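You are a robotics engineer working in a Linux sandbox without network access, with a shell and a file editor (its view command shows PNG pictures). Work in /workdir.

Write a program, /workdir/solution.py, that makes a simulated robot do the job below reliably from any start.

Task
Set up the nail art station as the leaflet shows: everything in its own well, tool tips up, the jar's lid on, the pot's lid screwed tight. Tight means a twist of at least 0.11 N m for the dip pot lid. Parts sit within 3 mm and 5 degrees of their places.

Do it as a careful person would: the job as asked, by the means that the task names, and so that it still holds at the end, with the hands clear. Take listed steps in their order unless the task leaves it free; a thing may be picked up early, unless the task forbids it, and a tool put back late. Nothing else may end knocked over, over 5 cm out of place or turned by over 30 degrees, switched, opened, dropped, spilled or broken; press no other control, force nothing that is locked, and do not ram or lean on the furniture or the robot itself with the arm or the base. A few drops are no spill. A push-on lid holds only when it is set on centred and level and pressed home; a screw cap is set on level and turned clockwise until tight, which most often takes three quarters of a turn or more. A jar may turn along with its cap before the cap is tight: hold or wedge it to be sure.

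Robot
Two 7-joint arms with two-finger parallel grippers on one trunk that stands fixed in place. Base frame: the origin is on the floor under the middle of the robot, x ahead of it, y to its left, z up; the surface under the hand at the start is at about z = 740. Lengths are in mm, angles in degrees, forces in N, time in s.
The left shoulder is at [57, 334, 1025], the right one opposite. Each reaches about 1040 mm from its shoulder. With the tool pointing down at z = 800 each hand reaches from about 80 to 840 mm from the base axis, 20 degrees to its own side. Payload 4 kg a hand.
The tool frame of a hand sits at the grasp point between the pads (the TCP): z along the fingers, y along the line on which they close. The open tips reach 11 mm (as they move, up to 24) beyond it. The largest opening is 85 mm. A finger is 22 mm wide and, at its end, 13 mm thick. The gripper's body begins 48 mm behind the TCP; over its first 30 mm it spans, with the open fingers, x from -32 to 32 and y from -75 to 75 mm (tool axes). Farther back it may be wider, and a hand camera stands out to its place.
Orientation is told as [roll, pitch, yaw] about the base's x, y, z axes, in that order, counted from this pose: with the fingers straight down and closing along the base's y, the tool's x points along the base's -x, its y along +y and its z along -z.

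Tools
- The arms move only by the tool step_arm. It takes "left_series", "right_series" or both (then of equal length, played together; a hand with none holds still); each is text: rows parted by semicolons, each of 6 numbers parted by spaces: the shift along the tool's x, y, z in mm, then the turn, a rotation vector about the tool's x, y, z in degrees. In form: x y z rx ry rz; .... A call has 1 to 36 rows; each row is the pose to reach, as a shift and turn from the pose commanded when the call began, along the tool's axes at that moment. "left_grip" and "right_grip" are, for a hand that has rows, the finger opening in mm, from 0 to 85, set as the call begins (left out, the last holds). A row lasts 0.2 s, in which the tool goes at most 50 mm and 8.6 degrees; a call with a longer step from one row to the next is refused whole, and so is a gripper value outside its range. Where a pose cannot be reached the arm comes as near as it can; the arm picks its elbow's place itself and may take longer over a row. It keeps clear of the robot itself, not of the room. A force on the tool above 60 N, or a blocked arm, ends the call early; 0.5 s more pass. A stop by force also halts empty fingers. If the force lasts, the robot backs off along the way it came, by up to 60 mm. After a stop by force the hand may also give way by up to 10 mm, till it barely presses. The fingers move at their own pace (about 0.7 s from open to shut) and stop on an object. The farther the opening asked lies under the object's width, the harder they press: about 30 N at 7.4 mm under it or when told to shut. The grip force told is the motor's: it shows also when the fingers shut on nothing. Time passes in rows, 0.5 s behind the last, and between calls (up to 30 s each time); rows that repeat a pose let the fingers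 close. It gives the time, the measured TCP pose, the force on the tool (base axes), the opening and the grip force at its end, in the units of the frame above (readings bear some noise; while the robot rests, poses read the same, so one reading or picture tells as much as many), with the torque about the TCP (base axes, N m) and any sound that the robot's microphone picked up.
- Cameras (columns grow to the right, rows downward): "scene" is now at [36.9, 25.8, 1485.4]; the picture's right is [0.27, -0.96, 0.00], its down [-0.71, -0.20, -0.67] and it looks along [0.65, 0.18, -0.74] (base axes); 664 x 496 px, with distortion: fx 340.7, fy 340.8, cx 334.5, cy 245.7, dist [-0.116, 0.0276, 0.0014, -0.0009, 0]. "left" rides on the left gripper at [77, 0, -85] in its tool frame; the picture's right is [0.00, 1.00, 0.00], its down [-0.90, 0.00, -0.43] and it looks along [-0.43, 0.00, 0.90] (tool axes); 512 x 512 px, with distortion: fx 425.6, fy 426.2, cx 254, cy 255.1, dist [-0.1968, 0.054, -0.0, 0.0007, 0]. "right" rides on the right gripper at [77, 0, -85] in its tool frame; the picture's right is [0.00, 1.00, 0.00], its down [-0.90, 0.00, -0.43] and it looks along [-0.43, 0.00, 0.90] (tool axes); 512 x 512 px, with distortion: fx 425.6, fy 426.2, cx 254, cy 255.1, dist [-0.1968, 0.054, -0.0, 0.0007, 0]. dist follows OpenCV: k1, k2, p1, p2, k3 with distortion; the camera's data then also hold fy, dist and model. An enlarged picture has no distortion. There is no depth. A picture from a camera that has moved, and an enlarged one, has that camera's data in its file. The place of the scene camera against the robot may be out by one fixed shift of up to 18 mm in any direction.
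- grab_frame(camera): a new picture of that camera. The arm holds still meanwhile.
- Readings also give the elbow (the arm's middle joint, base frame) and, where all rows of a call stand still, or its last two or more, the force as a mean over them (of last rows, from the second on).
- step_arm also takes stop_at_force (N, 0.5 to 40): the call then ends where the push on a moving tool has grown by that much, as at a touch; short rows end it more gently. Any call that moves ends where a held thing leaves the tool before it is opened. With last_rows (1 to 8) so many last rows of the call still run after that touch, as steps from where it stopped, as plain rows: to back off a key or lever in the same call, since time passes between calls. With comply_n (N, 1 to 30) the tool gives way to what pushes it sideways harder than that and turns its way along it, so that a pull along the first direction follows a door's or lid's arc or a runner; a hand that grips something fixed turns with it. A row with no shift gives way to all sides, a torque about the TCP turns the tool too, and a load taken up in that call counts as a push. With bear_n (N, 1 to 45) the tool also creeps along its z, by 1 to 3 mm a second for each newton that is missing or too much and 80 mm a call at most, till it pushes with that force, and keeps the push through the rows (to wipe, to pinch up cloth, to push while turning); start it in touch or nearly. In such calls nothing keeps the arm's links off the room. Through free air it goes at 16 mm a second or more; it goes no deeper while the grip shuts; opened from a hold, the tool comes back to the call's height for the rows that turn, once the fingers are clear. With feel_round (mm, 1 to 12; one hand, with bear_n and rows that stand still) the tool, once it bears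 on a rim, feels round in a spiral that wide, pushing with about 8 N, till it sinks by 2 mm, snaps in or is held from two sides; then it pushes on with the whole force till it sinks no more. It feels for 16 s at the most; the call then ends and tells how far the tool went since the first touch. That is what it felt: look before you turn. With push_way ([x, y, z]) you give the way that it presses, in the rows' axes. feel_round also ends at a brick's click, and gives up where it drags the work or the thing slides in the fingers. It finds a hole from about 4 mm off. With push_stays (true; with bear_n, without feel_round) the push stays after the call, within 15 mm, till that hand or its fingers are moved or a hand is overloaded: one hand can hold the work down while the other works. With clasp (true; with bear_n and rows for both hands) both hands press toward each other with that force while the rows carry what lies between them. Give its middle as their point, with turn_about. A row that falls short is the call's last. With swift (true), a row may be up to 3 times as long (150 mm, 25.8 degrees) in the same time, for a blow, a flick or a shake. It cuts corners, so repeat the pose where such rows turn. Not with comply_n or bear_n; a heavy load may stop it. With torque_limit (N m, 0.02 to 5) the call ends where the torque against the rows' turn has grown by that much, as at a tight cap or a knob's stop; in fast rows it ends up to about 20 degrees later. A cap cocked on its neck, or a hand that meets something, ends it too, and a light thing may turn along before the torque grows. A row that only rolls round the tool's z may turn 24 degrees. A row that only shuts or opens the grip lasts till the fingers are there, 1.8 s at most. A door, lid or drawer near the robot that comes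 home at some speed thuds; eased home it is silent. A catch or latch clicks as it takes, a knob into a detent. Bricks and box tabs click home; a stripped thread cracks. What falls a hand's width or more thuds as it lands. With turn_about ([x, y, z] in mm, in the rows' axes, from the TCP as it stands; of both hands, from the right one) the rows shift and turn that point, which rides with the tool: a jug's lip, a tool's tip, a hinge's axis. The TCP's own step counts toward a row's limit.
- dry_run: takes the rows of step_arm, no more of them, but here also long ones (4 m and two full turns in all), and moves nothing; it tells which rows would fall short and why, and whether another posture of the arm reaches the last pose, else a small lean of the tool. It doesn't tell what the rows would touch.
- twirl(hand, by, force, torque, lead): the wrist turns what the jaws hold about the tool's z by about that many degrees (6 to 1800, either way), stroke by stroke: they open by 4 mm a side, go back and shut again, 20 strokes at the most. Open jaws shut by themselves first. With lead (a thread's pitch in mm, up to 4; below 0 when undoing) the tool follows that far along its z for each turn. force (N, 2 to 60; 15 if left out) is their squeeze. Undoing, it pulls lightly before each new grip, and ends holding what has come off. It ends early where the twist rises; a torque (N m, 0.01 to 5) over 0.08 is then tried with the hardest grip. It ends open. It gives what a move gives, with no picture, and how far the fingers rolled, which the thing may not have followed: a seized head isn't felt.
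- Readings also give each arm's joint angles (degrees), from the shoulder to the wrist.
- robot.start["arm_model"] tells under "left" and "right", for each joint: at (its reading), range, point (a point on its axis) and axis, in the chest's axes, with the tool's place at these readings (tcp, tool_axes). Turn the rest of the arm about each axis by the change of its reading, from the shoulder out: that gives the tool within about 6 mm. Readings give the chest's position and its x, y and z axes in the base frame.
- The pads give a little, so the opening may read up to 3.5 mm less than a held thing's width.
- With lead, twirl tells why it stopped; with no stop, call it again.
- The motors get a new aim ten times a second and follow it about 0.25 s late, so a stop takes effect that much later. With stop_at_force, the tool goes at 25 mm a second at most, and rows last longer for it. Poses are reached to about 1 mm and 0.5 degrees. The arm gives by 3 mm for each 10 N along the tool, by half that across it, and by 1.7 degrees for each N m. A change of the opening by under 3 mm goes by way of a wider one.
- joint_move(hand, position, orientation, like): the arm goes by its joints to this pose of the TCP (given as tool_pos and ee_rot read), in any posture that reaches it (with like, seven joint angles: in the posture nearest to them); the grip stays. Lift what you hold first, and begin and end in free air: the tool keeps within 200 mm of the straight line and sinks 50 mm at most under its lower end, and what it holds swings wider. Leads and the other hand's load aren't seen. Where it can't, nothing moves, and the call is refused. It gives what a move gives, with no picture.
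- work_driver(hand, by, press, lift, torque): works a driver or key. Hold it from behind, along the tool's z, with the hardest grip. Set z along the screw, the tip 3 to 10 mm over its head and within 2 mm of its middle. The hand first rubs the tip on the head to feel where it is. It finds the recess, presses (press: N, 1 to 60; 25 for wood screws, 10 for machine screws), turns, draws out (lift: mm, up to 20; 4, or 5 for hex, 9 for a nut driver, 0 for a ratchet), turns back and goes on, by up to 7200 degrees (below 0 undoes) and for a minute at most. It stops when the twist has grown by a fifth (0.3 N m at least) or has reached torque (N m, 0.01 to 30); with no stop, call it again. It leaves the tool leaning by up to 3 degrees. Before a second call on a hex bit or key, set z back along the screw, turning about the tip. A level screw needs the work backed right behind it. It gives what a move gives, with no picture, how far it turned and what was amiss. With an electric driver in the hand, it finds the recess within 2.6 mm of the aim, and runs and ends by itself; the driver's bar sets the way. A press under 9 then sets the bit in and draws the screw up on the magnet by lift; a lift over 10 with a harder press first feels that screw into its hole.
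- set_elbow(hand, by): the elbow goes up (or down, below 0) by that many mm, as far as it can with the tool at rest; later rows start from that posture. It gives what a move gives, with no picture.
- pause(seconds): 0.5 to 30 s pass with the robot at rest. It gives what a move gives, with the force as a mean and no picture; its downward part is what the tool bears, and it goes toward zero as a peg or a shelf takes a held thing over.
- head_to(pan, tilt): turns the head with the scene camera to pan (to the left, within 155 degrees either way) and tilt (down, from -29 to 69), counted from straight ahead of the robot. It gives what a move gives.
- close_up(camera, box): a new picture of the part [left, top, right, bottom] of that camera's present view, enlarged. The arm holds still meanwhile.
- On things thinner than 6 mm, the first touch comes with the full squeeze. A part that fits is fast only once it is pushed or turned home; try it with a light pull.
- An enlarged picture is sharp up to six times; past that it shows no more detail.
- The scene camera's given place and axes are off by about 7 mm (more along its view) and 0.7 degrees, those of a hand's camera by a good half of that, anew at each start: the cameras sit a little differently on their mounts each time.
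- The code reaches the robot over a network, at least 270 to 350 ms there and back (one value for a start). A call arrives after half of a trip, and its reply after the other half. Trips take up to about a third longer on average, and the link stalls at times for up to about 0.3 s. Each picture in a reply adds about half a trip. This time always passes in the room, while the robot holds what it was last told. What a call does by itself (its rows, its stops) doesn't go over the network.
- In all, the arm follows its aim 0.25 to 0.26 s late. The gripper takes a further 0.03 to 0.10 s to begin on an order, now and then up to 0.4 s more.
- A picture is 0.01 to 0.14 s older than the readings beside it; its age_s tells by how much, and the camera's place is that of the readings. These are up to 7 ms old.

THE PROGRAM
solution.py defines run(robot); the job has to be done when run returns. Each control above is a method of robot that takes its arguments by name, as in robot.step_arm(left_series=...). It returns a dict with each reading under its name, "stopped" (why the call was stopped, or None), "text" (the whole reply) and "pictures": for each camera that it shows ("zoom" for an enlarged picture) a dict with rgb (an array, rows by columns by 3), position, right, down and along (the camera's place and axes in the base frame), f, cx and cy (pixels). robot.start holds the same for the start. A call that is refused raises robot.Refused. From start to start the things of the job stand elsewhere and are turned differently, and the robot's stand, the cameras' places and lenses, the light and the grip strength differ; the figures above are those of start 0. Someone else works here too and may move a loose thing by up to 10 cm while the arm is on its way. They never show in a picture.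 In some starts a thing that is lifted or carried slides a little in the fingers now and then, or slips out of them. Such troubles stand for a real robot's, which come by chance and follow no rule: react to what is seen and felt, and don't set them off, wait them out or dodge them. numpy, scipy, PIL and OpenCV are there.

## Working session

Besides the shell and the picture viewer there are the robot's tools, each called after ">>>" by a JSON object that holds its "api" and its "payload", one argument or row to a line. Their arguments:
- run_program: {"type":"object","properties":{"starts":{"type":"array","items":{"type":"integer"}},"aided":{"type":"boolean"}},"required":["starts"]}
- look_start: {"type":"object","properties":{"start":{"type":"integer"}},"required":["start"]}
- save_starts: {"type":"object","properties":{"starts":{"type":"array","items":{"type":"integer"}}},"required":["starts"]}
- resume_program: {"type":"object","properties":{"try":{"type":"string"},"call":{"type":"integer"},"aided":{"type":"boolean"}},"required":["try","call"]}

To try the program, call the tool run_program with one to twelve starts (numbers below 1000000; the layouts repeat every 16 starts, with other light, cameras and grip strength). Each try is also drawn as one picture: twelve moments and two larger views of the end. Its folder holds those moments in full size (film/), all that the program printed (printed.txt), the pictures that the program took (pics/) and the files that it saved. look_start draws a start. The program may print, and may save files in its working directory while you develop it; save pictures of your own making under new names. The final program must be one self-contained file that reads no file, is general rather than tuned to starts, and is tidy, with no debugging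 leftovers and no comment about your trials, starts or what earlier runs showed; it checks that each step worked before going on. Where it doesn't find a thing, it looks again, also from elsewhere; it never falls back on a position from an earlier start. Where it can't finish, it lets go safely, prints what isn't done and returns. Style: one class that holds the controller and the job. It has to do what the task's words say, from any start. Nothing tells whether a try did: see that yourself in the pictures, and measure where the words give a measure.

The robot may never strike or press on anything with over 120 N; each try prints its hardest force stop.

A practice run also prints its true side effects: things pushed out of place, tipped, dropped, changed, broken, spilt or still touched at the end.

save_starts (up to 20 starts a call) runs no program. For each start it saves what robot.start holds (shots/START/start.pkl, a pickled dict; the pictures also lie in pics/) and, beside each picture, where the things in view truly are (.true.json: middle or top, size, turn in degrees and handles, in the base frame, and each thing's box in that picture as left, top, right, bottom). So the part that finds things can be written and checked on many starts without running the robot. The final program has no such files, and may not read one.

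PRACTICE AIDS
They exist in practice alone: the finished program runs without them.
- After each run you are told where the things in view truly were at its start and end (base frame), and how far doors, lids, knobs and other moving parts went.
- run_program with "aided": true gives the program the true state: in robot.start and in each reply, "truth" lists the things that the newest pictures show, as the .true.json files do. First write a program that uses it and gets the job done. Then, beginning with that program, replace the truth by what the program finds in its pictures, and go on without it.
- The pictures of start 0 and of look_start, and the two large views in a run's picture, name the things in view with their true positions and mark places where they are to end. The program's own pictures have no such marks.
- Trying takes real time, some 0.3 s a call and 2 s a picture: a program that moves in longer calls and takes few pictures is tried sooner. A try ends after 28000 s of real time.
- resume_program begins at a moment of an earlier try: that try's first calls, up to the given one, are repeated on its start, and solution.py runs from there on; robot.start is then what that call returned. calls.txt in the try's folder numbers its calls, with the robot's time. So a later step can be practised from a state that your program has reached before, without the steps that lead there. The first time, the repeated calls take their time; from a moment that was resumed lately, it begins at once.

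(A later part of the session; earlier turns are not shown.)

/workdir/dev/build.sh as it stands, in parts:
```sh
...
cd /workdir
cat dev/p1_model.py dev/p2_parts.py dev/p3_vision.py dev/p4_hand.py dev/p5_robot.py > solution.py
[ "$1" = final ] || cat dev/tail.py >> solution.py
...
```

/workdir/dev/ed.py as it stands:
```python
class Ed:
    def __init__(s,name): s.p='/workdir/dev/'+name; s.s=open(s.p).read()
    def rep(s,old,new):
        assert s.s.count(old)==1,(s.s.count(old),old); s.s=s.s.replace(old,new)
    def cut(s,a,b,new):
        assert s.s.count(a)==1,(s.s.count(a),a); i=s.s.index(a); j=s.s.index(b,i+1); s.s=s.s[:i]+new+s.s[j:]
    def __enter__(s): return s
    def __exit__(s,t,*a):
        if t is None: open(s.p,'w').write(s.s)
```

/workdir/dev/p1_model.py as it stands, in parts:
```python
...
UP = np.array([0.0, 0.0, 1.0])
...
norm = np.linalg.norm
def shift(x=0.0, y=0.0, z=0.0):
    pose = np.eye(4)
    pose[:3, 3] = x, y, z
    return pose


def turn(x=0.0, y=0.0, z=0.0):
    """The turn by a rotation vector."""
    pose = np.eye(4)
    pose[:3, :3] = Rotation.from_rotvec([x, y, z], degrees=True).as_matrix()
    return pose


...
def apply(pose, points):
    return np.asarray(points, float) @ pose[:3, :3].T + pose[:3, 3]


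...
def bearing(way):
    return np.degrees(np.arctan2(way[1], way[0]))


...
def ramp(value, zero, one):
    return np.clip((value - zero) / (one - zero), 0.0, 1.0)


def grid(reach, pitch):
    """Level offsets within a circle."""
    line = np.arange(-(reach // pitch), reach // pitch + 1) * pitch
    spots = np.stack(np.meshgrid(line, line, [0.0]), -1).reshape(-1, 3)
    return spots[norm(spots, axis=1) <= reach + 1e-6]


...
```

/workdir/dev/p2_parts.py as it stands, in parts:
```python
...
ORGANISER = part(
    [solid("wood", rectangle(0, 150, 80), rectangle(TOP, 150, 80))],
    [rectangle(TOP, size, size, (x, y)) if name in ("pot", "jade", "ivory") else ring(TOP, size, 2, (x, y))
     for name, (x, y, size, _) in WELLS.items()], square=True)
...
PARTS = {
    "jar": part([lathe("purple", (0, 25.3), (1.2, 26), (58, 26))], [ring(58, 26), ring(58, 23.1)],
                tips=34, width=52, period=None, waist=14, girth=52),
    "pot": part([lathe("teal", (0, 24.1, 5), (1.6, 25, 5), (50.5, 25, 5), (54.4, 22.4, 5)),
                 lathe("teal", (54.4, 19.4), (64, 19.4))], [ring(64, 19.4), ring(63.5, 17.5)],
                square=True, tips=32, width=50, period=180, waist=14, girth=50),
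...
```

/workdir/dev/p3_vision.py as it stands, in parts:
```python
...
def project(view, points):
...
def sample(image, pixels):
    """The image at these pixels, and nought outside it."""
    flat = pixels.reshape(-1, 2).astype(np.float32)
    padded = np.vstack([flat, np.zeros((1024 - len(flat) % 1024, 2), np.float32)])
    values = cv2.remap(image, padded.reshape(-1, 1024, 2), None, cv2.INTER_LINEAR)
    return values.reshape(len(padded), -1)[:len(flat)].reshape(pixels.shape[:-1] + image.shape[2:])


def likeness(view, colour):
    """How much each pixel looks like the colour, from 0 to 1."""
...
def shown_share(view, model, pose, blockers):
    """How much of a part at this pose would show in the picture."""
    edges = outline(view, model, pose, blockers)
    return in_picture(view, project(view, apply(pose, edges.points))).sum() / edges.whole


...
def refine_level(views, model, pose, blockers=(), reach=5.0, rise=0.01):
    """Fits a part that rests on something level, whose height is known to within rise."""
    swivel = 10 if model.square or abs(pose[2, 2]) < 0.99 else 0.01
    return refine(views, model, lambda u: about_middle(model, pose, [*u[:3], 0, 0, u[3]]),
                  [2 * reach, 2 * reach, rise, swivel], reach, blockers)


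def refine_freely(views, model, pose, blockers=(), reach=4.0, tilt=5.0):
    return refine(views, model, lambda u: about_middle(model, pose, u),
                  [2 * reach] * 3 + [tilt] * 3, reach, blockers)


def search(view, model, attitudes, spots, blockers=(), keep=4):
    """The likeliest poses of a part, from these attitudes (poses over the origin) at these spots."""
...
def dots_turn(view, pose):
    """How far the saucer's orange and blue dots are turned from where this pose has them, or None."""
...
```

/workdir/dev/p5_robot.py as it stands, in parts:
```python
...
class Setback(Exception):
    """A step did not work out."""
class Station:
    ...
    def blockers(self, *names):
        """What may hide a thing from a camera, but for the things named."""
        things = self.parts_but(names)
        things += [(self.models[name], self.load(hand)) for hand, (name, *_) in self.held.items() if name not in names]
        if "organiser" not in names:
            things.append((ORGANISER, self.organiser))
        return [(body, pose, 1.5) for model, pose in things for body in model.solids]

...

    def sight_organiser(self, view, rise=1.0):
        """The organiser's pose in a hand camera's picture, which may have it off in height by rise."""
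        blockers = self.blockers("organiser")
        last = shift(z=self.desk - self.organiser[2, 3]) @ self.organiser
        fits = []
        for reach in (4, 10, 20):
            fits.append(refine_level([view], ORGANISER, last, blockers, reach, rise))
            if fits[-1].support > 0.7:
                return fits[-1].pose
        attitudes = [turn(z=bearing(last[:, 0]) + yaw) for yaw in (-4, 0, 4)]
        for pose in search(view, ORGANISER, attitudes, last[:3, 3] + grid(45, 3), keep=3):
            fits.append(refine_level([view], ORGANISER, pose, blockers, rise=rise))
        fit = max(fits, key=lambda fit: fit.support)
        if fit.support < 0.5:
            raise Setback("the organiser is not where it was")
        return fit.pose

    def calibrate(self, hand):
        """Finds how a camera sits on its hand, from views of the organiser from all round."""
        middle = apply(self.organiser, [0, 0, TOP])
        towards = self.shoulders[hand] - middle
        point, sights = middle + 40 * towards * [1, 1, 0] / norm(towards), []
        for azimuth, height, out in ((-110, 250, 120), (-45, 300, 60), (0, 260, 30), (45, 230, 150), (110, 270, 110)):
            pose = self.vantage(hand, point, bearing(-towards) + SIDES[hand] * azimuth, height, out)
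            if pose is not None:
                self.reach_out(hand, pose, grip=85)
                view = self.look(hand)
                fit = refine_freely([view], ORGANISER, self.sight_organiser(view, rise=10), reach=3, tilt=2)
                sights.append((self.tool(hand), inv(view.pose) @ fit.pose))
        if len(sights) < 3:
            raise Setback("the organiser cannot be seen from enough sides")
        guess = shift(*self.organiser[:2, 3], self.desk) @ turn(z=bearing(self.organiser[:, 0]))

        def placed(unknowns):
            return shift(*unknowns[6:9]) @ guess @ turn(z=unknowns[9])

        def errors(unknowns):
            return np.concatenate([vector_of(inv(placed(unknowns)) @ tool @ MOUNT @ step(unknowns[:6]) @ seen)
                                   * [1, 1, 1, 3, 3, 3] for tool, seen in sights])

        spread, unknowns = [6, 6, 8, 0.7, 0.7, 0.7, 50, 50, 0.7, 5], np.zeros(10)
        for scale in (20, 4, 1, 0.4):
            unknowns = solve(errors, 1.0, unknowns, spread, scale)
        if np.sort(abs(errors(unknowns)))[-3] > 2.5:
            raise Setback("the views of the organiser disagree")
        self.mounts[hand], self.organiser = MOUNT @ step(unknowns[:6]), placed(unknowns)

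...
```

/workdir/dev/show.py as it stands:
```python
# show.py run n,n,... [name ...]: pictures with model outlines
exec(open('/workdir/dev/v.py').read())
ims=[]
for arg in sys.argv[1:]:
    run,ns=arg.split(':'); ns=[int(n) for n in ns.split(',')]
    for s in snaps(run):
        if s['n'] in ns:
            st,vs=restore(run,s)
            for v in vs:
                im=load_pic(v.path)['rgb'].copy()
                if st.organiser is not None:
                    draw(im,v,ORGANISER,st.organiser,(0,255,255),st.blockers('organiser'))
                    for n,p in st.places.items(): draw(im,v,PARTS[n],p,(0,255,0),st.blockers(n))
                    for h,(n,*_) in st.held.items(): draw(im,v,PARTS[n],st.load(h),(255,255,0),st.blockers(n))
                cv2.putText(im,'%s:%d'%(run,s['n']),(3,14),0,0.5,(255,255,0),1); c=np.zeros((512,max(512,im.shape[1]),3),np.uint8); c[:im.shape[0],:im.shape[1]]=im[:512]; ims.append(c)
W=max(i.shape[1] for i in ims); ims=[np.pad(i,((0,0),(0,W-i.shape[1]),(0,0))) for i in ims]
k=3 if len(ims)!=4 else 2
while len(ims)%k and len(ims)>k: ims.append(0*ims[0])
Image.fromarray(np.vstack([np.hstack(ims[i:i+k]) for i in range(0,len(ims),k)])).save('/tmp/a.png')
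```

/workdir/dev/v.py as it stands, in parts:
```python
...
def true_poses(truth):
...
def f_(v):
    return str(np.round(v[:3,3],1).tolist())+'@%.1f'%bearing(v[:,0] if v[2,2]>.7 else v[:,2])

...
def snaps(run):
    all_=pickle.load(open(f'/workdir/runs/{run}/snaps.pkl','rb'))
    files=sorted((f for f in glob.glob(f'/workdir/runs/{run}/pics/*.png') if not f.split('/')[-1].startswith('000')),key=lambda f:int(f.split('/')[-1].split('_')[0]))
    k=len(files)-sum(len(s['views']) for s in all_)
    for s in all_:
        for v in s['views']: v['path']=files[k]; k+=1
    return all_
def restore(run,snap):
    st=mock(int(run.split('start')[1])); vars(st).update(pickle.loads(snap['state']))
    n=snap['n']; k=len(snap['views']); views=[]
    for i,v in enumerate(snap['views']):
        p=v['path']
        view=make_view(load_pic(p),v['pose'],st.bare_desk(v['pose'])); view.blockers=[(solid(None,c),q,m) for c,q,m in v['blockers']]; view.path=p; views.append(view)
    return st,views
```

View /tmp/a.png

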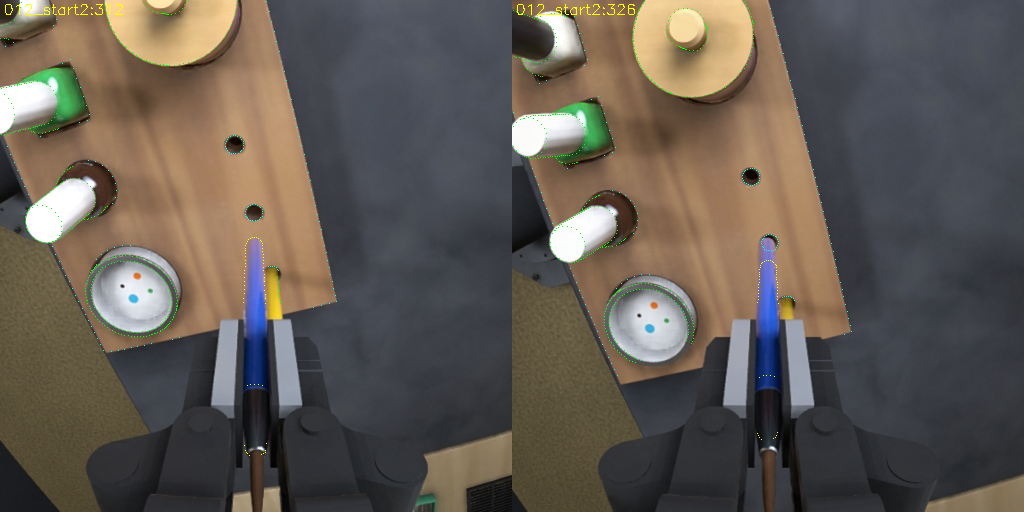

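```bash
cd /workdir; grep -v '^   \.' runs/012_start9/trace.txt | grep -E 'closed|load|lower|SETB|SOUND|in place' | cut -c1-150 | head -70; awk '($1=="." && $2>=50 && $2<=61)' runs/012_start9/trace.txt | cut -c1-330
```

```text
37 t109 r221 closed jar 51.90 err[-0.9, -0.3, -0.1] true@113.0/0
40 t114 r228 load jar [0.4, 0.0, -0.5] [0.1, 0.1, 0.2] err[-0.6, -0.1, -0.3] true@90.0/0
43 t122 r235 lower jar 18.14 [-0.0, 0.2]
46 t128 r242 lower jar 1.14 [-0.7, 0.1]
49 t131 r246 in place jar True [-0.5, -0.3] 0.00 err[-0.8, 0.1, 0.4] true@91.0/0
58 t150 r264 closed pot 50.00 err[0.2, 1.2, -0.1] true@91.0/0
59 t154 r270 SETBACK pot it slipped out of the fingers @play<travel<reach_out<line_up<insert<put_away
103 t318 r495 SETBACK pot it was not found @seek<pick<put_away
145 t474 r656 SETBACK pot it was not found @seek<pick<put_away
188 t637 r831 SETBACK pot it was not found @seek<pick<put_away
231 t799 r977 SETBACK pot it was not found @seek<pick<put_away
274 t958 r1122 SETBACK pot it was not found @seek<pick<put_away
317 t1115 r1280 SETBACK pot it was not found @seek<pick<put_away
360 t1275 r1429 SETBACK pot it was not found @seek<pick<put_away
370 t1293 r1442 closed jar lid 15.50 err[-0.4, 0.3, -0.1] true@-52.0/0
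372 t1296 r1445 load jar lid [0.3, -0.0, -0.1] [0.1, 0.2, -0.3] err[-0.8, 0.0, 0.3] true@-74.0/0
376 t1306 r1452 lower jar lid -0.20 [-0.4, 0.4]
380 t1313 r1460 in place jar lid True [-0.5, -0.8] 0.00 err[0.2, 0.3, 0.3] true@-73.0/0
389 t1332 r1472 closed saucer 54.30 err[0.0, -0.5, -0.1] true@-52.0/0
392 t1337 r1477 load saucer [0.1, 0.2, -0.7] [-0.1, 0.0, 0.1] err[-0.7, -0.9, 1.0] true@-96.0/0
399 t1350 r1487 lower saucer 0.79 [0.1, -0.2]
402 t1353 r1490 in place saucer True [0.3, -0.5] -0.12 err[-0.6, -0.9, 0.1] true@-96.0/0
410 t1366 r1501 closed cocoa 20.20 err[-0.9, -0.3, -0.1] true@-95.0/1
413 t1371 r1506 load cocoa [0.3, -0.7, -0.3] [0.5, 0.4, -0.0] err[-0.8, -1.3, -0.3] true@-57.0/1
419 t1383 r1516 lower cocoa 0.59 [-0.2, 0.5]
422 t1387 r1519 in place cocoa True [-0.5, 0.1] 0.00 err[0.1, -0.7, -0.0] true@-57.0/0
431 t1401 r1529 closed jade 20.70 err[-1.0, -0.3, -0.1] true@32.0/1
434 t1407 r1536 load jade [0.8, -0.3, 0.1] [0.6, 1.0, -0.4] err[0.0, -1.2, -1.0] true@82.0/1
437 t1414 r1541 lower jade 15.29 [0.1, 0.1]
439 t1419 r1544 lower jade 15.50 [0.5, 0.4]
444 t1428 r1552 lower jade -0.00 [0.2, -0.8]
447 t1431 r1555 in place jade True [0.1, -1.1] 0.53 err[-0.4, -0.2, 0.4] true@82.0/0
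456 t1445 r1565 closed ivory 20.90 err[-1.3, -0.3, -0.1] true@106.0/0
459 t1451 r1570 load ivory [0.7, 0.6, 0.7] [-0.2, 1.0, 0.6] err[0.5, -0.9, -1.0] true@166.0/1
464 t1461 r1576 lower ivory 15.96 [0.4, 0.0]
468 t1467 r1580 lower ivory 15.46 [0.5, -0.2]
473 t1475 r1585 lower ivory 15.16 [-0.3, -0.3]
476 t1478 r1589 load ivory [-0.0, 0.1, 0.1] [-0.1, 0.0, 0.5] err[0.4, -1.7, -1.0] true@165.0/1
481 t1488 r1594 lower ivory 15.38 [0.2, -0.1]
484 t1492 r1598 lower ivory 16.08 [-0.0, -0.7]
486 t1496 r1601 lower ivory 15.48 [-0.1, 0.4]
491 t1505 r1608 lower ivory -0.22 [-0.3, 0.1]
494 t1508 r1612 in place ivory True [-1.2, -1.2] -8.07 err[0.1, -0.4, 0.0] true@165.0/0
503 t1522 r1623 closed ivory 20.90 err[-0.2, -1.0, 0.0] true@165.0/1
507 t1526 r1629 in place ivory True [-1.6, -1.0] -0.13 err[-0.5, -0.7, -0.1] true@173.0/0
515 t1541 r1641 closed amber 20.00 err[-0.5, -1.1, -0.1] true@-90.0/0
518 t1546 r1649 load amber [0.8, -0.2, 0.2] [0.4, 1.1, 0.1] err[-0.5, -1.0, -0.8] true@-83.0/1
522 t1557 r1657 lower amber 0.53 [0.4, -0.0]
525 t1560 r1661 in place amber True [-0.0, -0.4] 0.00 err[0.2, -0.5, -0.5] true@-83.0/0
535 t1581 r1677 closed flat brush 7.50 err[-0.2, -0.2, 0.1] true@-100.0/90
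537 t1586 r1683 load flat brush [-0.2, 0.3, 0.0] [-0.0, -0.0, -0.3] err[-0.6, 0.2, 0.0] true@-180.0/45
543 t1601 r1693 closed flat brush 7.70 err[-0.5, 0.3, -0.4] true@-180.0/45
549 t1613 r1705 load flat brush [-0.3, 0.2, -0.6] [-0.0, 0.2, -0.0] err[0.1, 0.1, -0.3] true@-98.0/1
552 t1623 r1713 lower flat brush -0.37 [-0.4, -0.5]
555 t1626 r1718 in place flat brush True [-0.3, -0.7] 0.17 err[-0.2, -0.8, 0.7] true@-98.0/0
564 t1644 r1728 closed striping brush 7.60 err[-0.6, 0.6, -0.0] true@-100.0/90
566 t1649 r1733 load striping brush [-0.0, 0.3, -0.4] [-0.0, -0.1, -0.3] err[-0.7, 0.5, -0.5] true@-180.0/45
572 t1663 r1741 closed striping brush 7.70 err[-0.4, 0.4, -0.9] true@-180.0/45
578 t1674 r1751 load striping brush [-0.5, 0.5, -0.2] [-0.1, 0.1, -0.0] err[0.1, -0.6, -0.7] true@-113.0/0
581 t1682 r1757 lower striping brush 24.17 [-0.5, -0.7]
585 t1691 r1766 lower striping brush -0.94 [-0.2, -0.6]
588 t1695 r1770 in place striping brush True [-0.3, -0.5] 0.00 err[-0.0, -1.0, 0.4] true@-112.0/0
597 t1712 r1782 closed marbling tool 7.50 err[-0.8, -0.2, -0.2] true@-100.0/90
599 t1716 r1788 load marbling tool [0.0, 0.3, -0.3] [-0.0, -0.1, -0.3] err[-0.7, 0.8, -0.2] true@-180.0/45
604 t1731 r1797 closed marbling tool 7.70 err[-0.4, 1.0, -0.2] true@-180.0/45
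610 t1742 r1807 load marbling tool [-0.4, -0.0, -0.8] [0.1, 0.2, 0.0] err[-0.4, -0.2, 0.3] true@-128.0/0
616 t1755 r1817 lower marbling tool -0.77 [-0.0, -0.2]
619 t1758 r1820 in place marbling tool True [0.0, -0.6] 0.00 err[-1.2, -0.6, 0.3] true@-127.0/0
   . 50 t135 step l n7 {'left_grip': 70.0} -> [678.2, 273.4, 895.1] [-0.3, -0.1, -177.9] w70.4 F[-0.2, 0.0, 0.0] M[0.02, -0.03, 0.0] j[-4, 52, -22, 57, 18, 75, -18] 
   . 51 t137 step l n1  -> [678.1, 276.8, 891.6] [0.2, -0.1, -177.4] w70.0 F[0.4, 0.5, 0.4] M[0.02, -0.02, -0.04] j[-4, 52, -22, 57, 18, 74, -17] 
   . 53 t142 step l n13 {'left_grip': 70.0} -> [676.3, 275.3, 892.4] [-0.3, 0.0, 91.9] w70.3 F[0.6, -0.2, 1.0] M[0.03, 0.0, 0.02] j[-12, 56, -42, 58, 34, 77, 64] 
   . 54 t143 step l n3  -> [676.0, 276.2, 839.4] [0.2, 0.0, 91.4] w70.3 F[0.1, -0.7, 0.5] M[0.01, -0.01, 0.0] j[-12, 59, -40, 61, 36, 71, 63] 
   . 56 t147 step l n10 {'stop_at_force': 5} -> [677.3, 276.8, 792.6] [0.1, 0.0, 91.4] w70.1 F[-0.4, -0.6, 0.0] M[-0.04, 0.01, 0.03] j[-11, 62, -39, 63, 37, 66, 62] 
   . 58 t150 step l n1 {'left_grip': 0.0} -> [677.3, 276.7, 793.0] [0.1, 0.0, 91.5] w50.0 F[-0.1, 0.6, -0.3] M[0.0, 0.02, -0.03] j[-11, 62, -39, 63, 37, 66, 62] 
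   . 59 t154 step l n12  -> [479.8, 197.0, 884.7] [0.1, -0.3, 82.7] w0.1 F[-0.2, 0.2, 0.7] M[-0.01, -0.02, -0.03] j[-14, 38, -49, 100, 33, 58, 50] stopped in row 12 (left hand): the held thing left the tool; the commanded pose is now the measured one
   . 60 t158 step l n13  -> [459.6, 561.1, 1019.9] [0.1, -0.1, -180.0] w0.1 F[-0.2, -0.4, -0.1] M[0.06, -0.03, -0.01] j[-47, 25, -26, 83, 11, 75, 20] 
   . 61 t159 head r n1 {'pan': 3, 'tilt': 55} -> [464.5, -559.6, 1020.9] [0.1, -0.2, -179.6] w85.2 F[-1.0, 0.0, -0.5] M[-0.05, -0.02, -0.02] j[-10, 24, 30, 83, -12, 76, 41] 
```

```bash
cd /workdir; for s in 2 3 5 6 7 10; do echo == $s; grep -E 'SETB|SOUND' runs/012_start$s/trace.txt | cut -c1-130 | head -8;  grep -E ' load ' runs/012_start$s/trace.txt | grep -v striping | grep -vE '\[-?0\.[0-9], -?0\.[0-9], -?0\.[0-9]\] \[-?0\.[0-9], -?0\.[0-9], -?0\.[0-9]\]' | cut -c1-150 | head -12; done
```

```text
== 2
424 t836 r893 SETBACK striping brush it did not go in @insert<put_away
92 t215 r325 load pot lid [1.3, 0.2, -0.7] [0.1, 0.1, 0.1] err[-0.2, 0.1, 0.3] true@142.0/1
225 t489 r588 load ivory [0.2, 0.2, 0.5] [0.2, 1.0, -0.0] err[0.8, -0.9, -0.6] true@-91.0/1
245 t528 r623 load amber [0.2, 0.8, 0.5] [-0.4, 0.7, -1.2] err[-0.4, -0.1, -0.1] true@-118.0/1
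== 3
79 t190 r288 SETBACK jar lid it was moved @pick<put_away
459 t870 r912 SETBACK striping brush it did not go in @insert<put_away
638 t1151 r1144 SETBACK striping brush it did not go in @insert<put_away
818 t1440 r1387 SETBACK striping brush it did not go in @insert<put_away
987 t1710 r1608 SETBACK striping brush it did not go in @insert<put_away
1155 t1993 r1848 SETBACK striping brush it did not go in @insert<put_away
1340 t2292 r2106 SETBACK striping brush it did not go in @insert<put_away
1520 t2578 r2370 SETBACK striping brush it did not go in @insert<put_away
65 t163 r261 load pot [0.3, -0.0, -1.1] [-0.2, -0.0, -0.1] err[0.5, 0.7, 0.9] true@86.0/1
115 t254 r357 load pot lid [0.5, 0.4, -1.0] [0.0, 0.1, -0.0] err[0.0, -0.4, 0.3] true@-96.0/1
247 t521 r602 load ivory [0.2, 1.2, 0.2] [-1.0, 0.9, 0.7] err[0.7, -0.6, -0.7] true@175.0/2
270 t558 r638 load amber [1.0, -0.8, 0.0] [0.7, 1.1, -0.1] err[-1.1, -1.0, -0.4] true@-1.0/2
== 5
104 t232 r338 load pot lid [0.3, 0.1, -1.2] [0.0, -0.2, 0.1] err[-0.2, 0.2, 0.0] true@-162.0/0
232 t507 r594 load amber [0.9, 0.9, -0.3] [-1.0, 0.9, 0.1] err[0.1, -0.4, -0.0] true@43.0/1
== 6
448 t865 r925 SETBACK striping brush it did not go in @insert<put_away
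61 t147 r252 load pot [0.1, 0.1, -1.0] [-0.1, 0.1, 0.2] err[0.1, 0.2, 1.1] true@-90.0/0
109 t237 r357 load pot lid [0.5, 0.5, -1.4] [0.3, 0.1, -0.0] err[0.2, -0.4, 0.3] true@158.0/0
160 t375 r483 load saucer [0.6, 0.6, -1.0] [-0.2, -0.1, -0.0] err[0.6, -0.4, 0.5] true@-89.0/0
200 t440 r545 load jade [0.6, 1.1, 0.1] [-0.7, 0.9, 1.0] err[0.5, -1.0, -0.7] true@0.0/1
224 t481 r582 load ivory [0.9, 0.3, 13.3] [0.2, 1.6, 0.0] err[1.4, -1.6, -0.5] true@0.0/1
== 7
434 t864 r924 SETBACK striping brush it did not go in @insert<put_away
581 t1116 r1132 SETBACK striping brush it did not go in @insert<put_away
717 t1357 r1344 SETBACK striping brush it did not go in @insert<put_away
183 t428 r524 load jade [0.4, -0.4, 0.3] [0.7, 1.0, -1.0] err[0.6, -0.9, -0.5] true@178.0/1
254 t549 r643 load amber [0.7, 0.2, 0.6] [0.0, 1.0, 0.0] err[-0.0, -1.2, -0.9] true@-162.0/0
== 10
34 t100 r200 SETBACK jar it was moved @pick<put_away
118 t247 r371 load pot lid [0.7, 0.5, -1.4] [0.1, 0.6, -0.2] err[-0.6, -0.8, 0.7] true@173.0/1
232 t486 r597 load ivory [0.8, 0.0, 0.4] [0.7, 1.2, -0.5] err[0.6, -0.8, -2.0] true@-179.0/2
255 t524 r632 load amber [0.8, 0.5, 0.3] [0.1, 1.1, -0.0] err[0.2, -0.6, -0.5] true@96.0/0
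```

```bash
cd /workdir; grep -v '^   \.' runs/012_start9/trace.txt | awk '$1>=59 && $1<=103' | cut -c1-150 | head -40; python3 - <<'E'
exec(open('/workdir/dev/v.py').read())
S=snaps('012_start9'); print([s['n'] for s in S][:40])
for s in S:
    if 60<s['n']<75: print(s['n'],s['truth']['pot'])
E
python3 dev/show.py 012_start9:66,67,68,69,372,380
```

```text
59 t154 r270 SETBACK pot it slipped out of the fingers @play<travel<reach_out<line_up<insert<put_away
64 t159 r287 find pot 0.37 0.58 [479.4, -403.9, 739.9]@61.5 err[0.4, -600.9, -16.1] true@83.0/61
64 t159 r291 find pot lid 0.91 0.94 [583.2, 17.0, 739.9]@0.0 err[1.2, 0.0, -0.1] true@-133.0/0
64 t159 r293 find amber 0.90 0.91 [499.0, -157.6, 739.9]@0.0 err[1.0, -0.6, -0.1] true@-90.0/0
64 t159 r300 find jade 0.92 0.91 [470.6, -256.9, 739.9]@36.1 err[1.6, -0.9, -0.1] true@32.0/0
64 t159 r305 find cocoa 0.86 0.91 [347.8, -115.2, 739.9]@0.0 err[0.8, -0.2, -0.1] true@-94.0/0
64 t159 r310 find flat brush 0.78 0.81 [440.1, 403.5, 743.9]@-10.3/90.0 err[10.6, 6.8, -14.1] true@-100.0/90
64 t159 r318 find striping brush 0.71 0.73 [417.1, 316.9, 757.9]@-10.1/90.0 err[1.0, -0.3, -0.1] true@-100.0/90
64 t159 r329 find marbling tool 0.70 0.73 [423.2, 356.5, 757.9]@-10.1/90.0 err[0.2, -0.2, -0.1] true@-100.0/90
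64 t159 r342 find ivory 0.93 0.92 [551.3, -110.8, 739.9]@18.3 err[0.3, 0.2, -0.1] true@106.0/0
64 t159 r350 find saucer 0.84 0.77 [698.5, -155.6, 739.9]@-0.0 err[0.5, 0.4, -0.1] true@-52.0/0
64 t159 r359 find jar lid 0.69 0.81 [588.8, 193.7, 739.9]@0.0 err[-0.2, -0.3, -0.1] true@-52.0/0
66 t194 r384 find pot 0.34 0.30 [484.8, 195.8, 773.9]@-7.6 err[5.8, -1.2, 17.9] true@83.0/61
68 t199 r391 find pot 0.45 0.50 [513.3, 191.3, 798.9]@172.1/90.0 err[2.6, -1.3, 10.9] true@83.0/61
70 t205 r398 find pot 0.44 0.39 [473.6, 198.3, 773.9]@-5.1 err[-5.4, 1.3, 17.9] true@83.0/61
72 t215 r407 find pot 0.31 0.28 [489.2, 202.4, 773.9]@62.5 err[10.2, 5.4, 17.9] true@83.0/61
74 t225 r415 find pot 0.06 0.04 [421.0, 539.7, 764.9]@-1.2/90.0 err[-26.1, 342.1, -23.1] true@83.0/61
77 t236 r423 find pot 0.13 0.17 [506.4, 160.9, 773.9]@0.1 err[27.4, -36.1, 17.9] true@83.0/61
79 t245 r430 find pot 0.00 0.00 None 
82 t254 r438 find pot 0.00 0.00 None 
84 t258 r442 find pot 0.00 0.00 None 
87 t266 r451 find pot 0.30 0.31 [490.4, 552.9, 764.9]@179.7/90.0 err[-20.6, 356.1, -23.1] true@83.0/61
89 t276 r461 find pot 0.29 0.30 [396.2, 552.2, 764.9]@0.5/90.0 err[-50.8, 355.5, -23.1] true@83.0/61
92 t289 r469 find pot 0.22 0.38 [512.6, -370.1, 739.9]@-3.8 err[33.6, -567.1, -16.1] true@83.0/61
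94 t293 r474 find pot 0.30 0.44 [485.2, -371.2, 739.9]@11.8 err[6.2, -568.2, -16.1] true@83.0/61
96 t301 r480 find pot 0.00 0.00 None 
98 t305 r484 find pot 0.24 0.51 [506.1, -427.2, 739.9]@34.3 err[27.1, -624.2, -16.1] true@83.0/61
100 t309 r489 find pot 0.31 0.41 [481.3, -432.4, 739.9]@-7.5 err[2.3, -629.4, -16.1] true@83.0/61
103 t318 r495 find pot 0.00 0.00 None 
103 t318 r495 SETBACK pot it was not found @seek<pick<put_away
[6, 8, 10, 12, 14, 16, 20, 22, 24, 26, 28, 31, 34, 36, 40, 49, 52, 55, 57, 64, 66, 68, 70, 72, 74, 77, 79, 82, 84, 87, 89, 92, 94, 96, 98, 100, 103, 108, 110, 112]
64 {'name': 'dip pot', 'centre': [479.0, 197.0, 788.0], 'size': [50.0, 50.0, 64.0], 'yaw': 83.0, 'tilt': 61, 'foot_top_z': [751.0, 826.0]}
66 {'name': 'dip pot', 'centre': [479.0, 197.0, 788.0], 'size': [50.0, 50.0, 64.0], 'yaw': 83.0, 'tilt': 61, 'foot_top_z': [751.0, 826.0]}
68 {'name': 'dip pot', 'centre': [479.0, 197.0, 788.0], 'size': [50.0, 50.0, 64.0], 'yaw': 83.0, 'tilt': 61, 'foot_top_z': [751.0, 826.0]}
70 {'name': 'dip pot', 'centre': [479.0, 197.0, 788.0], 'size': [50.0, 50.0, 64.0], 'yaw': 83.0, 'tilt': 61, 'foot_top_z': [751.0, 826.0]}
72 {'name': 'dip pot', 'centre': [479.0, 197.0, 788.0], 'size': [50.0, 50.0, 64.0], 'yaw': 83.0, 'tilt': 61, 'foot_top_z': [751.0, 826.0]}
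74 {'name': 'dip pot', 'centre': [479.0, 197.0, 788.0], 'size': [50.0, 50.0, 64.0], 'yaw': 83.0, 'tilt': 61, 'foot_top_z': [751.0, 826.0]}
```

View /tmp/a.png

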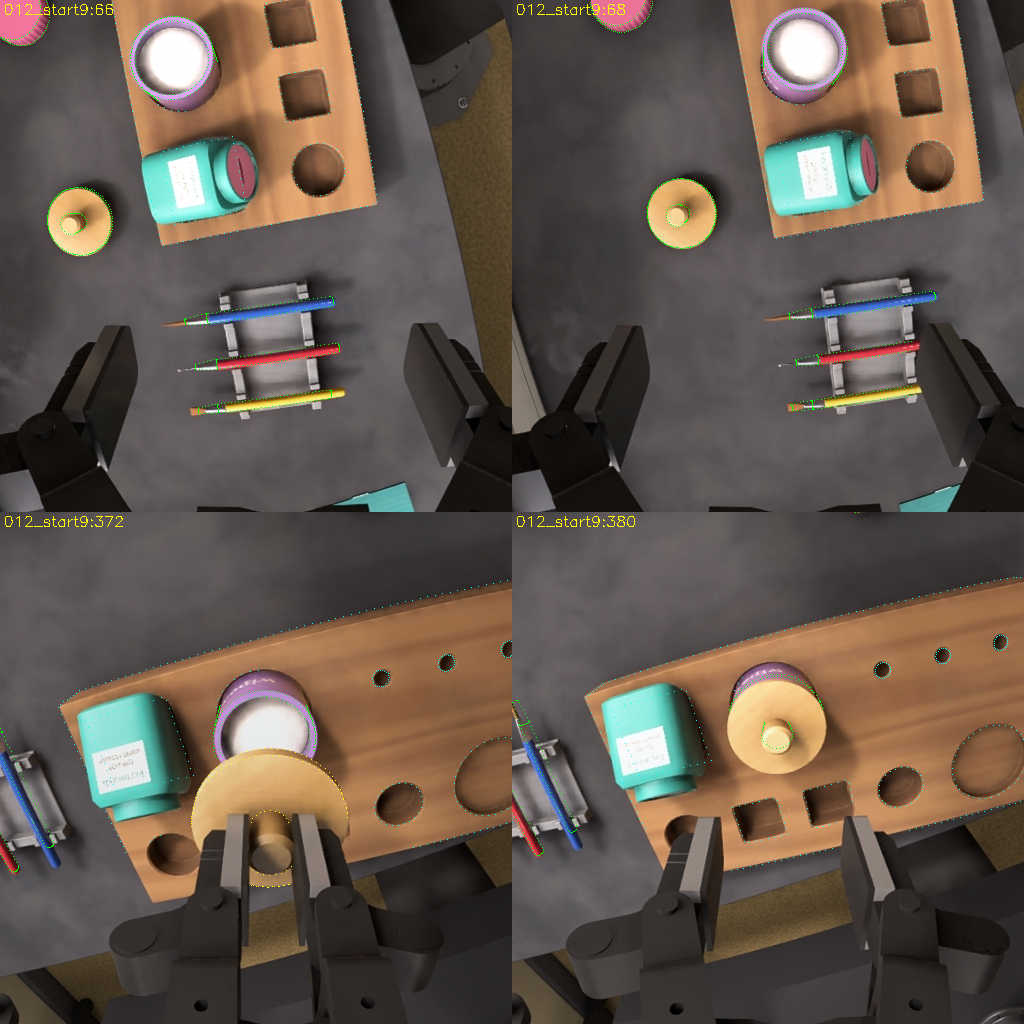

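```bash
cd /workdir
cat > dev/t15.py <<'E'
exec(open('/workdir/dev/v.py').read())
run='012_start4'
S=snaps(run)
for s in S:
    st,vs=restore(run,s)
    if len(vs)>1: continue
    v=vs[0]; t=true_poses(s['truth'].values())['organiser']
    f=refine_level([v],ORGANISER,t,st.blockers('organiser'),10,10)
    print(s['n'],f_(st.organiser),f_(t),'fit',f_(f.pose),f.score,f.support,v.level)
    last = shift(z=st.desk - st.organiser[2, 3]) @ st.organiser
    attitudes = [turn(z=bearing(last[:, 0]) + yaw) for yaw in (-4, 0, 4)]
    for pose in search(v, ORGANISER, attitudes, last[:3, 3] + grid(45, 3), keep=3):
        f=refine_level([v], ORGANISER, pose, st.blockers('organiser'), rise=10); print('   ',f_(pose),f_(f.pose),f.support)
    print(likeness(v,'wood').mean())
E
python3 dev/t15.py
```

```text
8 [440.7, 187.1, 747.9]@-92.1 [443.0, 171.0, 740.0]@-91.0 fit [438.9, 163.7, 747.5]@-91.6 0.892464557280133 0.9600821270402269 84.366585
    [443.7, 169.1, 740.0]@-92.1 [443.6, 167.0, 741.5]@-91.5 0.4411098197259169
0.46978316
15 [440.7, 187.1, 747.9]@-92.1 [443.0, 171.0, 740.0]@-91.0 fit [439.2, 163.9, 747.2]@-91.4 0.892605907911509 0.9556352200769063 84.018715
    [443.7, 169.1, 740.0]@-92.1 [443.7, 166.9, 741.4]@-91.4 0.4566839508414748
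0.44135243
22 [440.7, 187.1, 747.9]@-92.1 [443.0, 171.0, 740.0]@-91.0 fit [438.8, 163.4, 747.2]@-91.6 0.8921611625775692 0.9627738399560011 79.86091
    [440.7, 166.1, 740.0]@-92.1 [438.8, 163.4, 747.2]@-91.6 0.9639428764355806
0.46902126
24 [440.7, 187.1, 747.9]@-92.1 [443.0, 171.0, 740.0]@-91.0 fit [448.2, 167.9, 749.9]@-91.4 0.9235852021450541 0.9685708030055634 65.382195
    [446.7, 163.1, 740.0]@-92.1 [446.6, 164.4, 741.0]@-91.5 0.3775798373672163
0.40717107
```

```bash
cd /workdir; cat > /tmp/e.py <<'E'
exec(open('/workdir/dev/ed.py').read())
with Ed('p5_robot.py') as e:
    e.cut('    def sight_organiser(','    def calibrate','''    def sight_organiser(self, view, rise=1.0):
        """The organiser's pose in a hand camera's picture, which may have it off in height by rise."""
        blockers = self.blockers("organiser")
        last = shift(z=self.desk - self.organiser[2, 3]) @ self.organiser
        fits = [refine_level([view], ORGANISER, last, blockers, 4, rise)]
        if fits[0].support < 0.7:
            attitudes = [turn(z=bearing(last[:, 0]) + yaw) for yaw in (-3, 0, 3)]
            guesses = [pose for height in {0, *np.round([-0.1 * rise, 0.1 * rise]) * 8}
                       for pose in search(view, ORGANISER, attitudes, last[:3, 3] + grid(45, 3) + height * UP, keep=2)]
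            fits += [refine_level([view], ORGANISER, pose, blockers, 10, rise) for pose in [last, *guesses]]
        fit = max(fits, key=lambda fit: fit.support)
        if fit.support < 0.5:
            raise Setback("the organiser is not where it was")
        return fit.pose

''')
E
python3 /tmp/e.py
cat > dev/t15.py <<'E'
exec(open('/workdir/dev/v.py').read())
rng=np.random.default_rng(0)
for run in ('012_start4','012_start2','012_start3','012_start5','012_start6','012_start7','012_start9','012_start10'):
  out=[]
  for s in snaps(run)[:11]:
    st,vs=restore(run,s)
    if len(vs)>1: continue
    v=vs[0]; t=true_poses(s['truth'].values())['organiser']
    a=rng.uniform(0,360); st.organiser=shift(*apply(turn(z=a),[rng.uniform(10,30),0,0]))@t@turn(z=rng.normal(0,1.2))
    t0=time.time()
    try:
        p=st.sight_organiser(v,10); f=refine_freely([v],ORGANISER,p,reach=3,tilt=2); out.append('%.2f'%f.support)
    except Setback: out.append('FAIL')
  print(run,out,round(time.time()-t0,1))
E
python3 dev/t15.py
```

```text
012_start4 ['0.96', '0.96', '0.97', '0.97'] 1.9
012_start2 ['0.94', '0.97', '0.96', 'FAIL', '0.96', '0.92', '0.97', '0.96', '0.91', '0.96'] 2.2
012_start3 ['0.90', '0.97', '0.93', '0.91', '0.97', '0.90', '0.96', '0.96', '0.91', '0.97'] 1.9
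012_start5 ['0.93', '0.98', '0.96', '0.94', '0.97', '0.90', '0.97', '0.94', '0.94', '0.95'] 2.1
012_start6 ['0.96', '0.97', '0.97', '0.95', '0.97', '0.94', '0.97', '0.98', '0.94', '0.97'] 2.3
012_start7 ['0.97', '0.98', '0.98', '0.94', '0.97', '0.94', '0.97', '0.97', '0.95', '0.97'] 2.0
012_start9 ['0.97', '0.97', '0.96', '0.95', '0.97', '0.94', '0.97', '0.98', '0.91', '0.97'] 2.3
012_start10 ['0.95', '0.96', '0.94', '0.94', '0.96', '0.91', '0.95', '0.94', '0.90', '0.95'] 2.2
```

```bash
cd /workdir; for s in 2 3 5 6 7 9 10; do grep -E 'saucer' runs/012_start$s/trace.txt | grep -E 'sight|choose|in place|load' | tail -4| cut -c1-130; grep -E 'mount' runs/012_start$s/trace.txt | tail -1| cut -c1-160; done; ls pics start0/pics runs/005_start1/pics | head -50
```

```text
147 t359 r458 sight saucer 0.91 [463.6, -98.8, 767.5]@-133.7 err[-0.4, -0.8, 0.5] true@-133.0/0
147 t359 r459 choose saucer right [-179.4, 0.0, 0.0] cost=36.42 relay=None
150 t364 r462 sight saucer 0.83 [463.2, -98.1, 767.5]@-134.4 err[-0.8, -0.1, 0.5] true@-133.0/0
157 t374 r474 in place saucer True [0.4, -0.8] 0.20 err[-0.1, -0.2, 0.3] true@-90.0/0
27 t60 r89 mount right [-0.5, -3.3, 1.7, 0.3, 0.2, 0.1] [504.7, 8.5, 740.0]@-91.0 err[0.7, 0.5, 0.0] true@-91.0/0
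143 t343 r438 choose saucer right [136.9, 0.0, 0.0] cost=32.48 relay=None
146 t350 r443 sight saucer 1.25 [527.0, -270.2, 740.0]@106.9 err[-1.0, -0.2, 0.0] true@107.0/0
153 t364 r455 load saucer [0.3, 0.4, -0.1] [-0.2, -0.1, 0.1] err[0.9, -0.0, 0.3] true@-90.0/1
166 t384 r474 in place saucer True [-0.2, -0.1] -0.22 err[0.8, 0.5, 1.2] true@-91.0/0
29 t61 r80 mount right [-1.6, 2.7, -4.9, 0.5, 0.0, 0.0] [394.3, -4.2, 740.0]@-95.1 err[0.3, -0.2, 0.0] true@-95.0/0
129 t322 r419 choose saucer right [118.9, 0.0, 0.0] cost=42.31 relay=None
132 t329 r424 sight saucer 0.92 [534.5, -170.5, 739.9]@103.9 err[-0.5, 0.5, -0.1] true@105.0/0
138 t343 r438 load saucer [0.2, 0.2, -0.8] [-0.1, -0.2, 0.0] err[0.6, 0.2, 0.9] true@-81.0/0
145 t355 r449 in place saucer True [-0.5, -0.5] 0.13 err[0.4, -0.7, -0.3] true@-81.0/0
27 t62 r82 mount right [-1.0, 1.5, 1.3, 0.3, 0.3, 0.0] [381.7, -6.8, 739.9]@-81.9 err[-0.3, 0.2, -0.1] true@-82.0/0
151 t360 r470 choose saucer right [-150.7, 0.0, 0.0] cost=24.33 relay=None
154 t365 r473 sight saucer 0.31 [678.0, -145.6, 740.0]@-105.7 err[-0.0, -0.6, -0.0] true@-104.0/0
160 t375 r483 load saucer [0.6, 0.6, -1.0] [-0.2, -0.1, -0.0] err[0.6, -0.4, 0.5] true@-89.0/0
168 t388 r495 in place saucer True [-0.1, 0.1] -0.00 err[0.5, -0.6, 0.2] true@-90.0/0
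28 t60 r78 mount right [-3.5, 1.7, -2.5, 0.7, -0.0, 0.0] [498.4, 89.7, 740.0]@-90.3 err[0.4, -0.3, 0.0] true@-90.0/0
116 t317 r421 choose saucer right [-141.8, 0.0, 0.0] cost=25.09 relay=None
119 t324 r425 sight saucer 1.17 [597.0, -16.9, 740.0]@-111.8 err[0.0, -0.9, 0.0] true@-110.0/0
126 t334 r436 load saucer [0.4, 0.3, -0.5] [-0.1, 0.3, 0.0] err[-0.6, -1.1, -0.1] true@-92.0/0
132 t345 r447 in place saucer True [0.1, -0.2] -0.29 err[0.7, -0.0, -0.1] true@-92.0/0
27 t59 r78 mount right [4.0, -1.0, -3.4, -0.2, 0.2, 0.0] [438.8, 11.8, 740.0]@-92.4 err[-0.2, -0.2, 0.0] true@-92.0/0
383 t1322 r1466 choose saucer right [-128.6, 0.0, 0.0] cost=25.62 relay=None
386 t1326 r1469 sight saucer 1.04 [698.2, -157.6, 739.9]@-53.6 err[0.2, -1.6, -0.1] true@-52.0/0
392 t1337 r1477 load saucer [0.1, 0.2, -0.7] [-0.1, 0.0, 0.1] err[-0.7, -0.9, 1.0] true@-96.0/0
402 t1353 r1490 in place saucer True [0.3, -0.5] -0.12 err[-0.6, -0.9, 0.1] true@-96.0/0
28 t60 r83 mount right [1.8, 0.9, -0.8, 0.2, 0.1, 0.3] [427.3, 93.2, 740.0]@-97.5 err[0.3, 0.2, -0.0] true@-98.0/0
158 t364 r479 choose saucer left [138.2, 0.0, 0.0] cost=24.16 relay=None
161 t369 r482 sight saucer 0.47 [442.6, -178.7, 740.0]@-86.8 err[-0.4, 1.3, 0.0] true@-85.0/0
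167 t378 r492 load saucer [0.4, -0.1, -0.4] [0.2, 0.1, 0.0] err[0.0, 0.8, 0.2] true@-87.0/0
176 t393 r507 in place saucer True [-0.3, -0.1] -0.41 err[-0.5, 0.3, -0.4] true@-88.0/0
28 t57 r79 mount right [0.6, 1.3, 2.5, -0.3, 0.3, 0.2] [501.2, 64.7, 740.0]@-88.8 err[0.2, -0.3, 0.0] true@-89.0/0
pics:

runs/005_start1/pics:
000_left.json
000_left.png
000_right.json
000_right.png
000_scene.json
000_scene.png
002_zoom.json
002_zoom.png
004_zoom.json
004_zoom.png
007_zoom.json
007_zoom.png
009_zoom.json
009_zoom.png
012_zoom.json
012_zoom.png
014_zoom.json
014_zoom.png
016_zoom.json
016_zoom.png
019_zoom.json
019_zoom.png
021_zoom.json
021_zoom.png
025_zoom.json
025_zoom.png
028_zoom.json
028_zoom.png
030_zoom.json
030_zoom.png
033_zoom.json
033_zoom.png
035_zoom.json
035_zoom.png
038_zoom.json
038_zoom.png
040_zoom.json
040_zoom.png
044_left.json
044_left.png
046_left.json
046_left.png
048_left.json
048_left.png
050_left.json
050_left.png
053_left.json
```

```bash
cd /workdir; cat > dev/t16.py <<'E'
exec(open('/workdir/dev/v.py').read())
def dots2(view,pose):
    floor = grid(15, 0.4) + [0, 0, 5.5]
    red, _, blue = sample(view.rgb, project(view, apply(pose, floor))).T
    warmth = (red - blue) / (red + blue + 10)
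    warmth -= np.median(warmth)
    out=[]
    for way in (1,-1):
        w=way*warmth; core=np.median(floor[np.argsort(-w)[:30]],axis=0); top=np.sort(w)[-20]
        out.append(np.average(floor,axis=0,weights=ramp(w,0.3*top,0.6*top)*(norm(floor-core,axis=1)<5)+1e-9))
    return bearing(out[1]-out[0])+30.5,norm(out[1]-out[0])
A=[]
for run in ('012_start2','012_start3','012_start5','012_start6','012_start7','012_start9','012_start10'):
  out=[]
  for s in snaps(run):
    if len(s['views'])>1: continue
    d=pickle.loads(s['state'])
    if 'saucer' not in d['places']: continue
    t=true_poses(s['truth'].values())['saucer']
    if norm(s['views'][0]['pose'][:3,3]-t[:3,3])>260: continue
    st,(v,)=restore(run,s)
    if shown_share(v,PARTS['saucer'],t,st.blockers('saucer'))<0.7: continue
    f=refine_level([v],PARTS['saucer'],t,st.blockers('saucer'))
    a=dots_turn(v,f.pose); b=dots2(v,f.pose)
    out.append('%s/%.1f'%('-' if a is None else '%.1f'%a,b[0])); A.append(b)
  print(run,*out[:14])
A=np.array(A); print(np.median(A,0),np.percentile(A,[2,16,84,98],axis=0))
E
python3 dev/t16.py
```

```text
012_start2 -1.8/-1.3 0.1/-1.4 -2.2/-1.3 -1.3/-0.7 -1.3/-0.6 0.5/-0.7 1.0/-0.8 -1.3/-0.8 -1.3/-0.7 -0.6/-0.8
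012_start3 0.1/-0.7 -2.2/-0.7 0.1/-0.6 -0.6/-0.8
012_start5 -0.5/-1.4 1.0/-1.4 0.2/-1.4 -1.3/-1.4 -1.3/-1.3
012_start6 -1.8/-1.3 -0.6/-1.5 -1.6/-1.5 -1.3/-0.9 0.1/-0.6
012_start7 -1.3/-1.3 -0.6/-1.3 1.0/-1.3 -0.6/-0.4 1.0/-0.4
012_start9 -1.3/-1.3 -0.9/-1.2 0.2/-1.1 -1.3/-1.0 -0.9/-0.9
012_start10 -2.2/-1.4 1.7/-1.2 3.2/-1.0 -1.8/-0.9 -1.3/-0.9
[-0.99404963 17.0053776 ] [[-1.46774225 16.87397397]
 [-1.36924295 16.93773226]
 [-0.66877463 17.05635099]
 [-0.38424613 17.06549072]]
```

```bash
cd /workdir; ls runs/002_start1/pics runs/003_start1/pics | grep png | tr '\n' ' '
```

```text
000_left.png 000_right.png 000_scene.png 000_left.png 000_right.png 000_scene.png 002_scene.png 003_zoom.png 004_zoom.png 005_zoom.png 006_zoom.png 007_zoom.png 008_zoom.png 009_zoom.png 010_zoom.png 
```

```bash
cd /workdir; cat dev/mont.py | head -20; python3 dev/mont.py /tmp/b.png 3 0.6 runs/003_start1/pics/00[3-9]_zoom.png runs/003_start1/pics/010_zoom.png
```

```text
import sys,cv2,numpy as np
# mont.py out cols scale files...
out,cols,sc=sys.argv[1],int(sys.argv[2]),float(sys.argv[3])
ims=[]
for f in sys.argv[4:]:
    i=cv2.imread(f); i=cv2.resize(i,None,fx=sc,fy=sc,interpolation=cv2.INTER_AREA if sc<1 else cv2.INTER_CUBIC)
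    cv2.putText(i,'/'.join(f.split('/')[-3::2])[-34:-4],(3,12),0,0.4,(0,255,255),1)
    ims.append(i)
H=max(i.shape[0] for i in ims);W=max(i.shape[1] for i in ims)
rows=(len(ims)+cols-1)//cols
M=np.zeros((rows*H,cols*W,3),np.uint8)
for k,i in enumerate(ims):
    M[k//cols*H:k//cols*H+i.shape[0],k%cols*W:k%cols*W+i.shape[1]]=i
cv2.imwrite(out,M)
```

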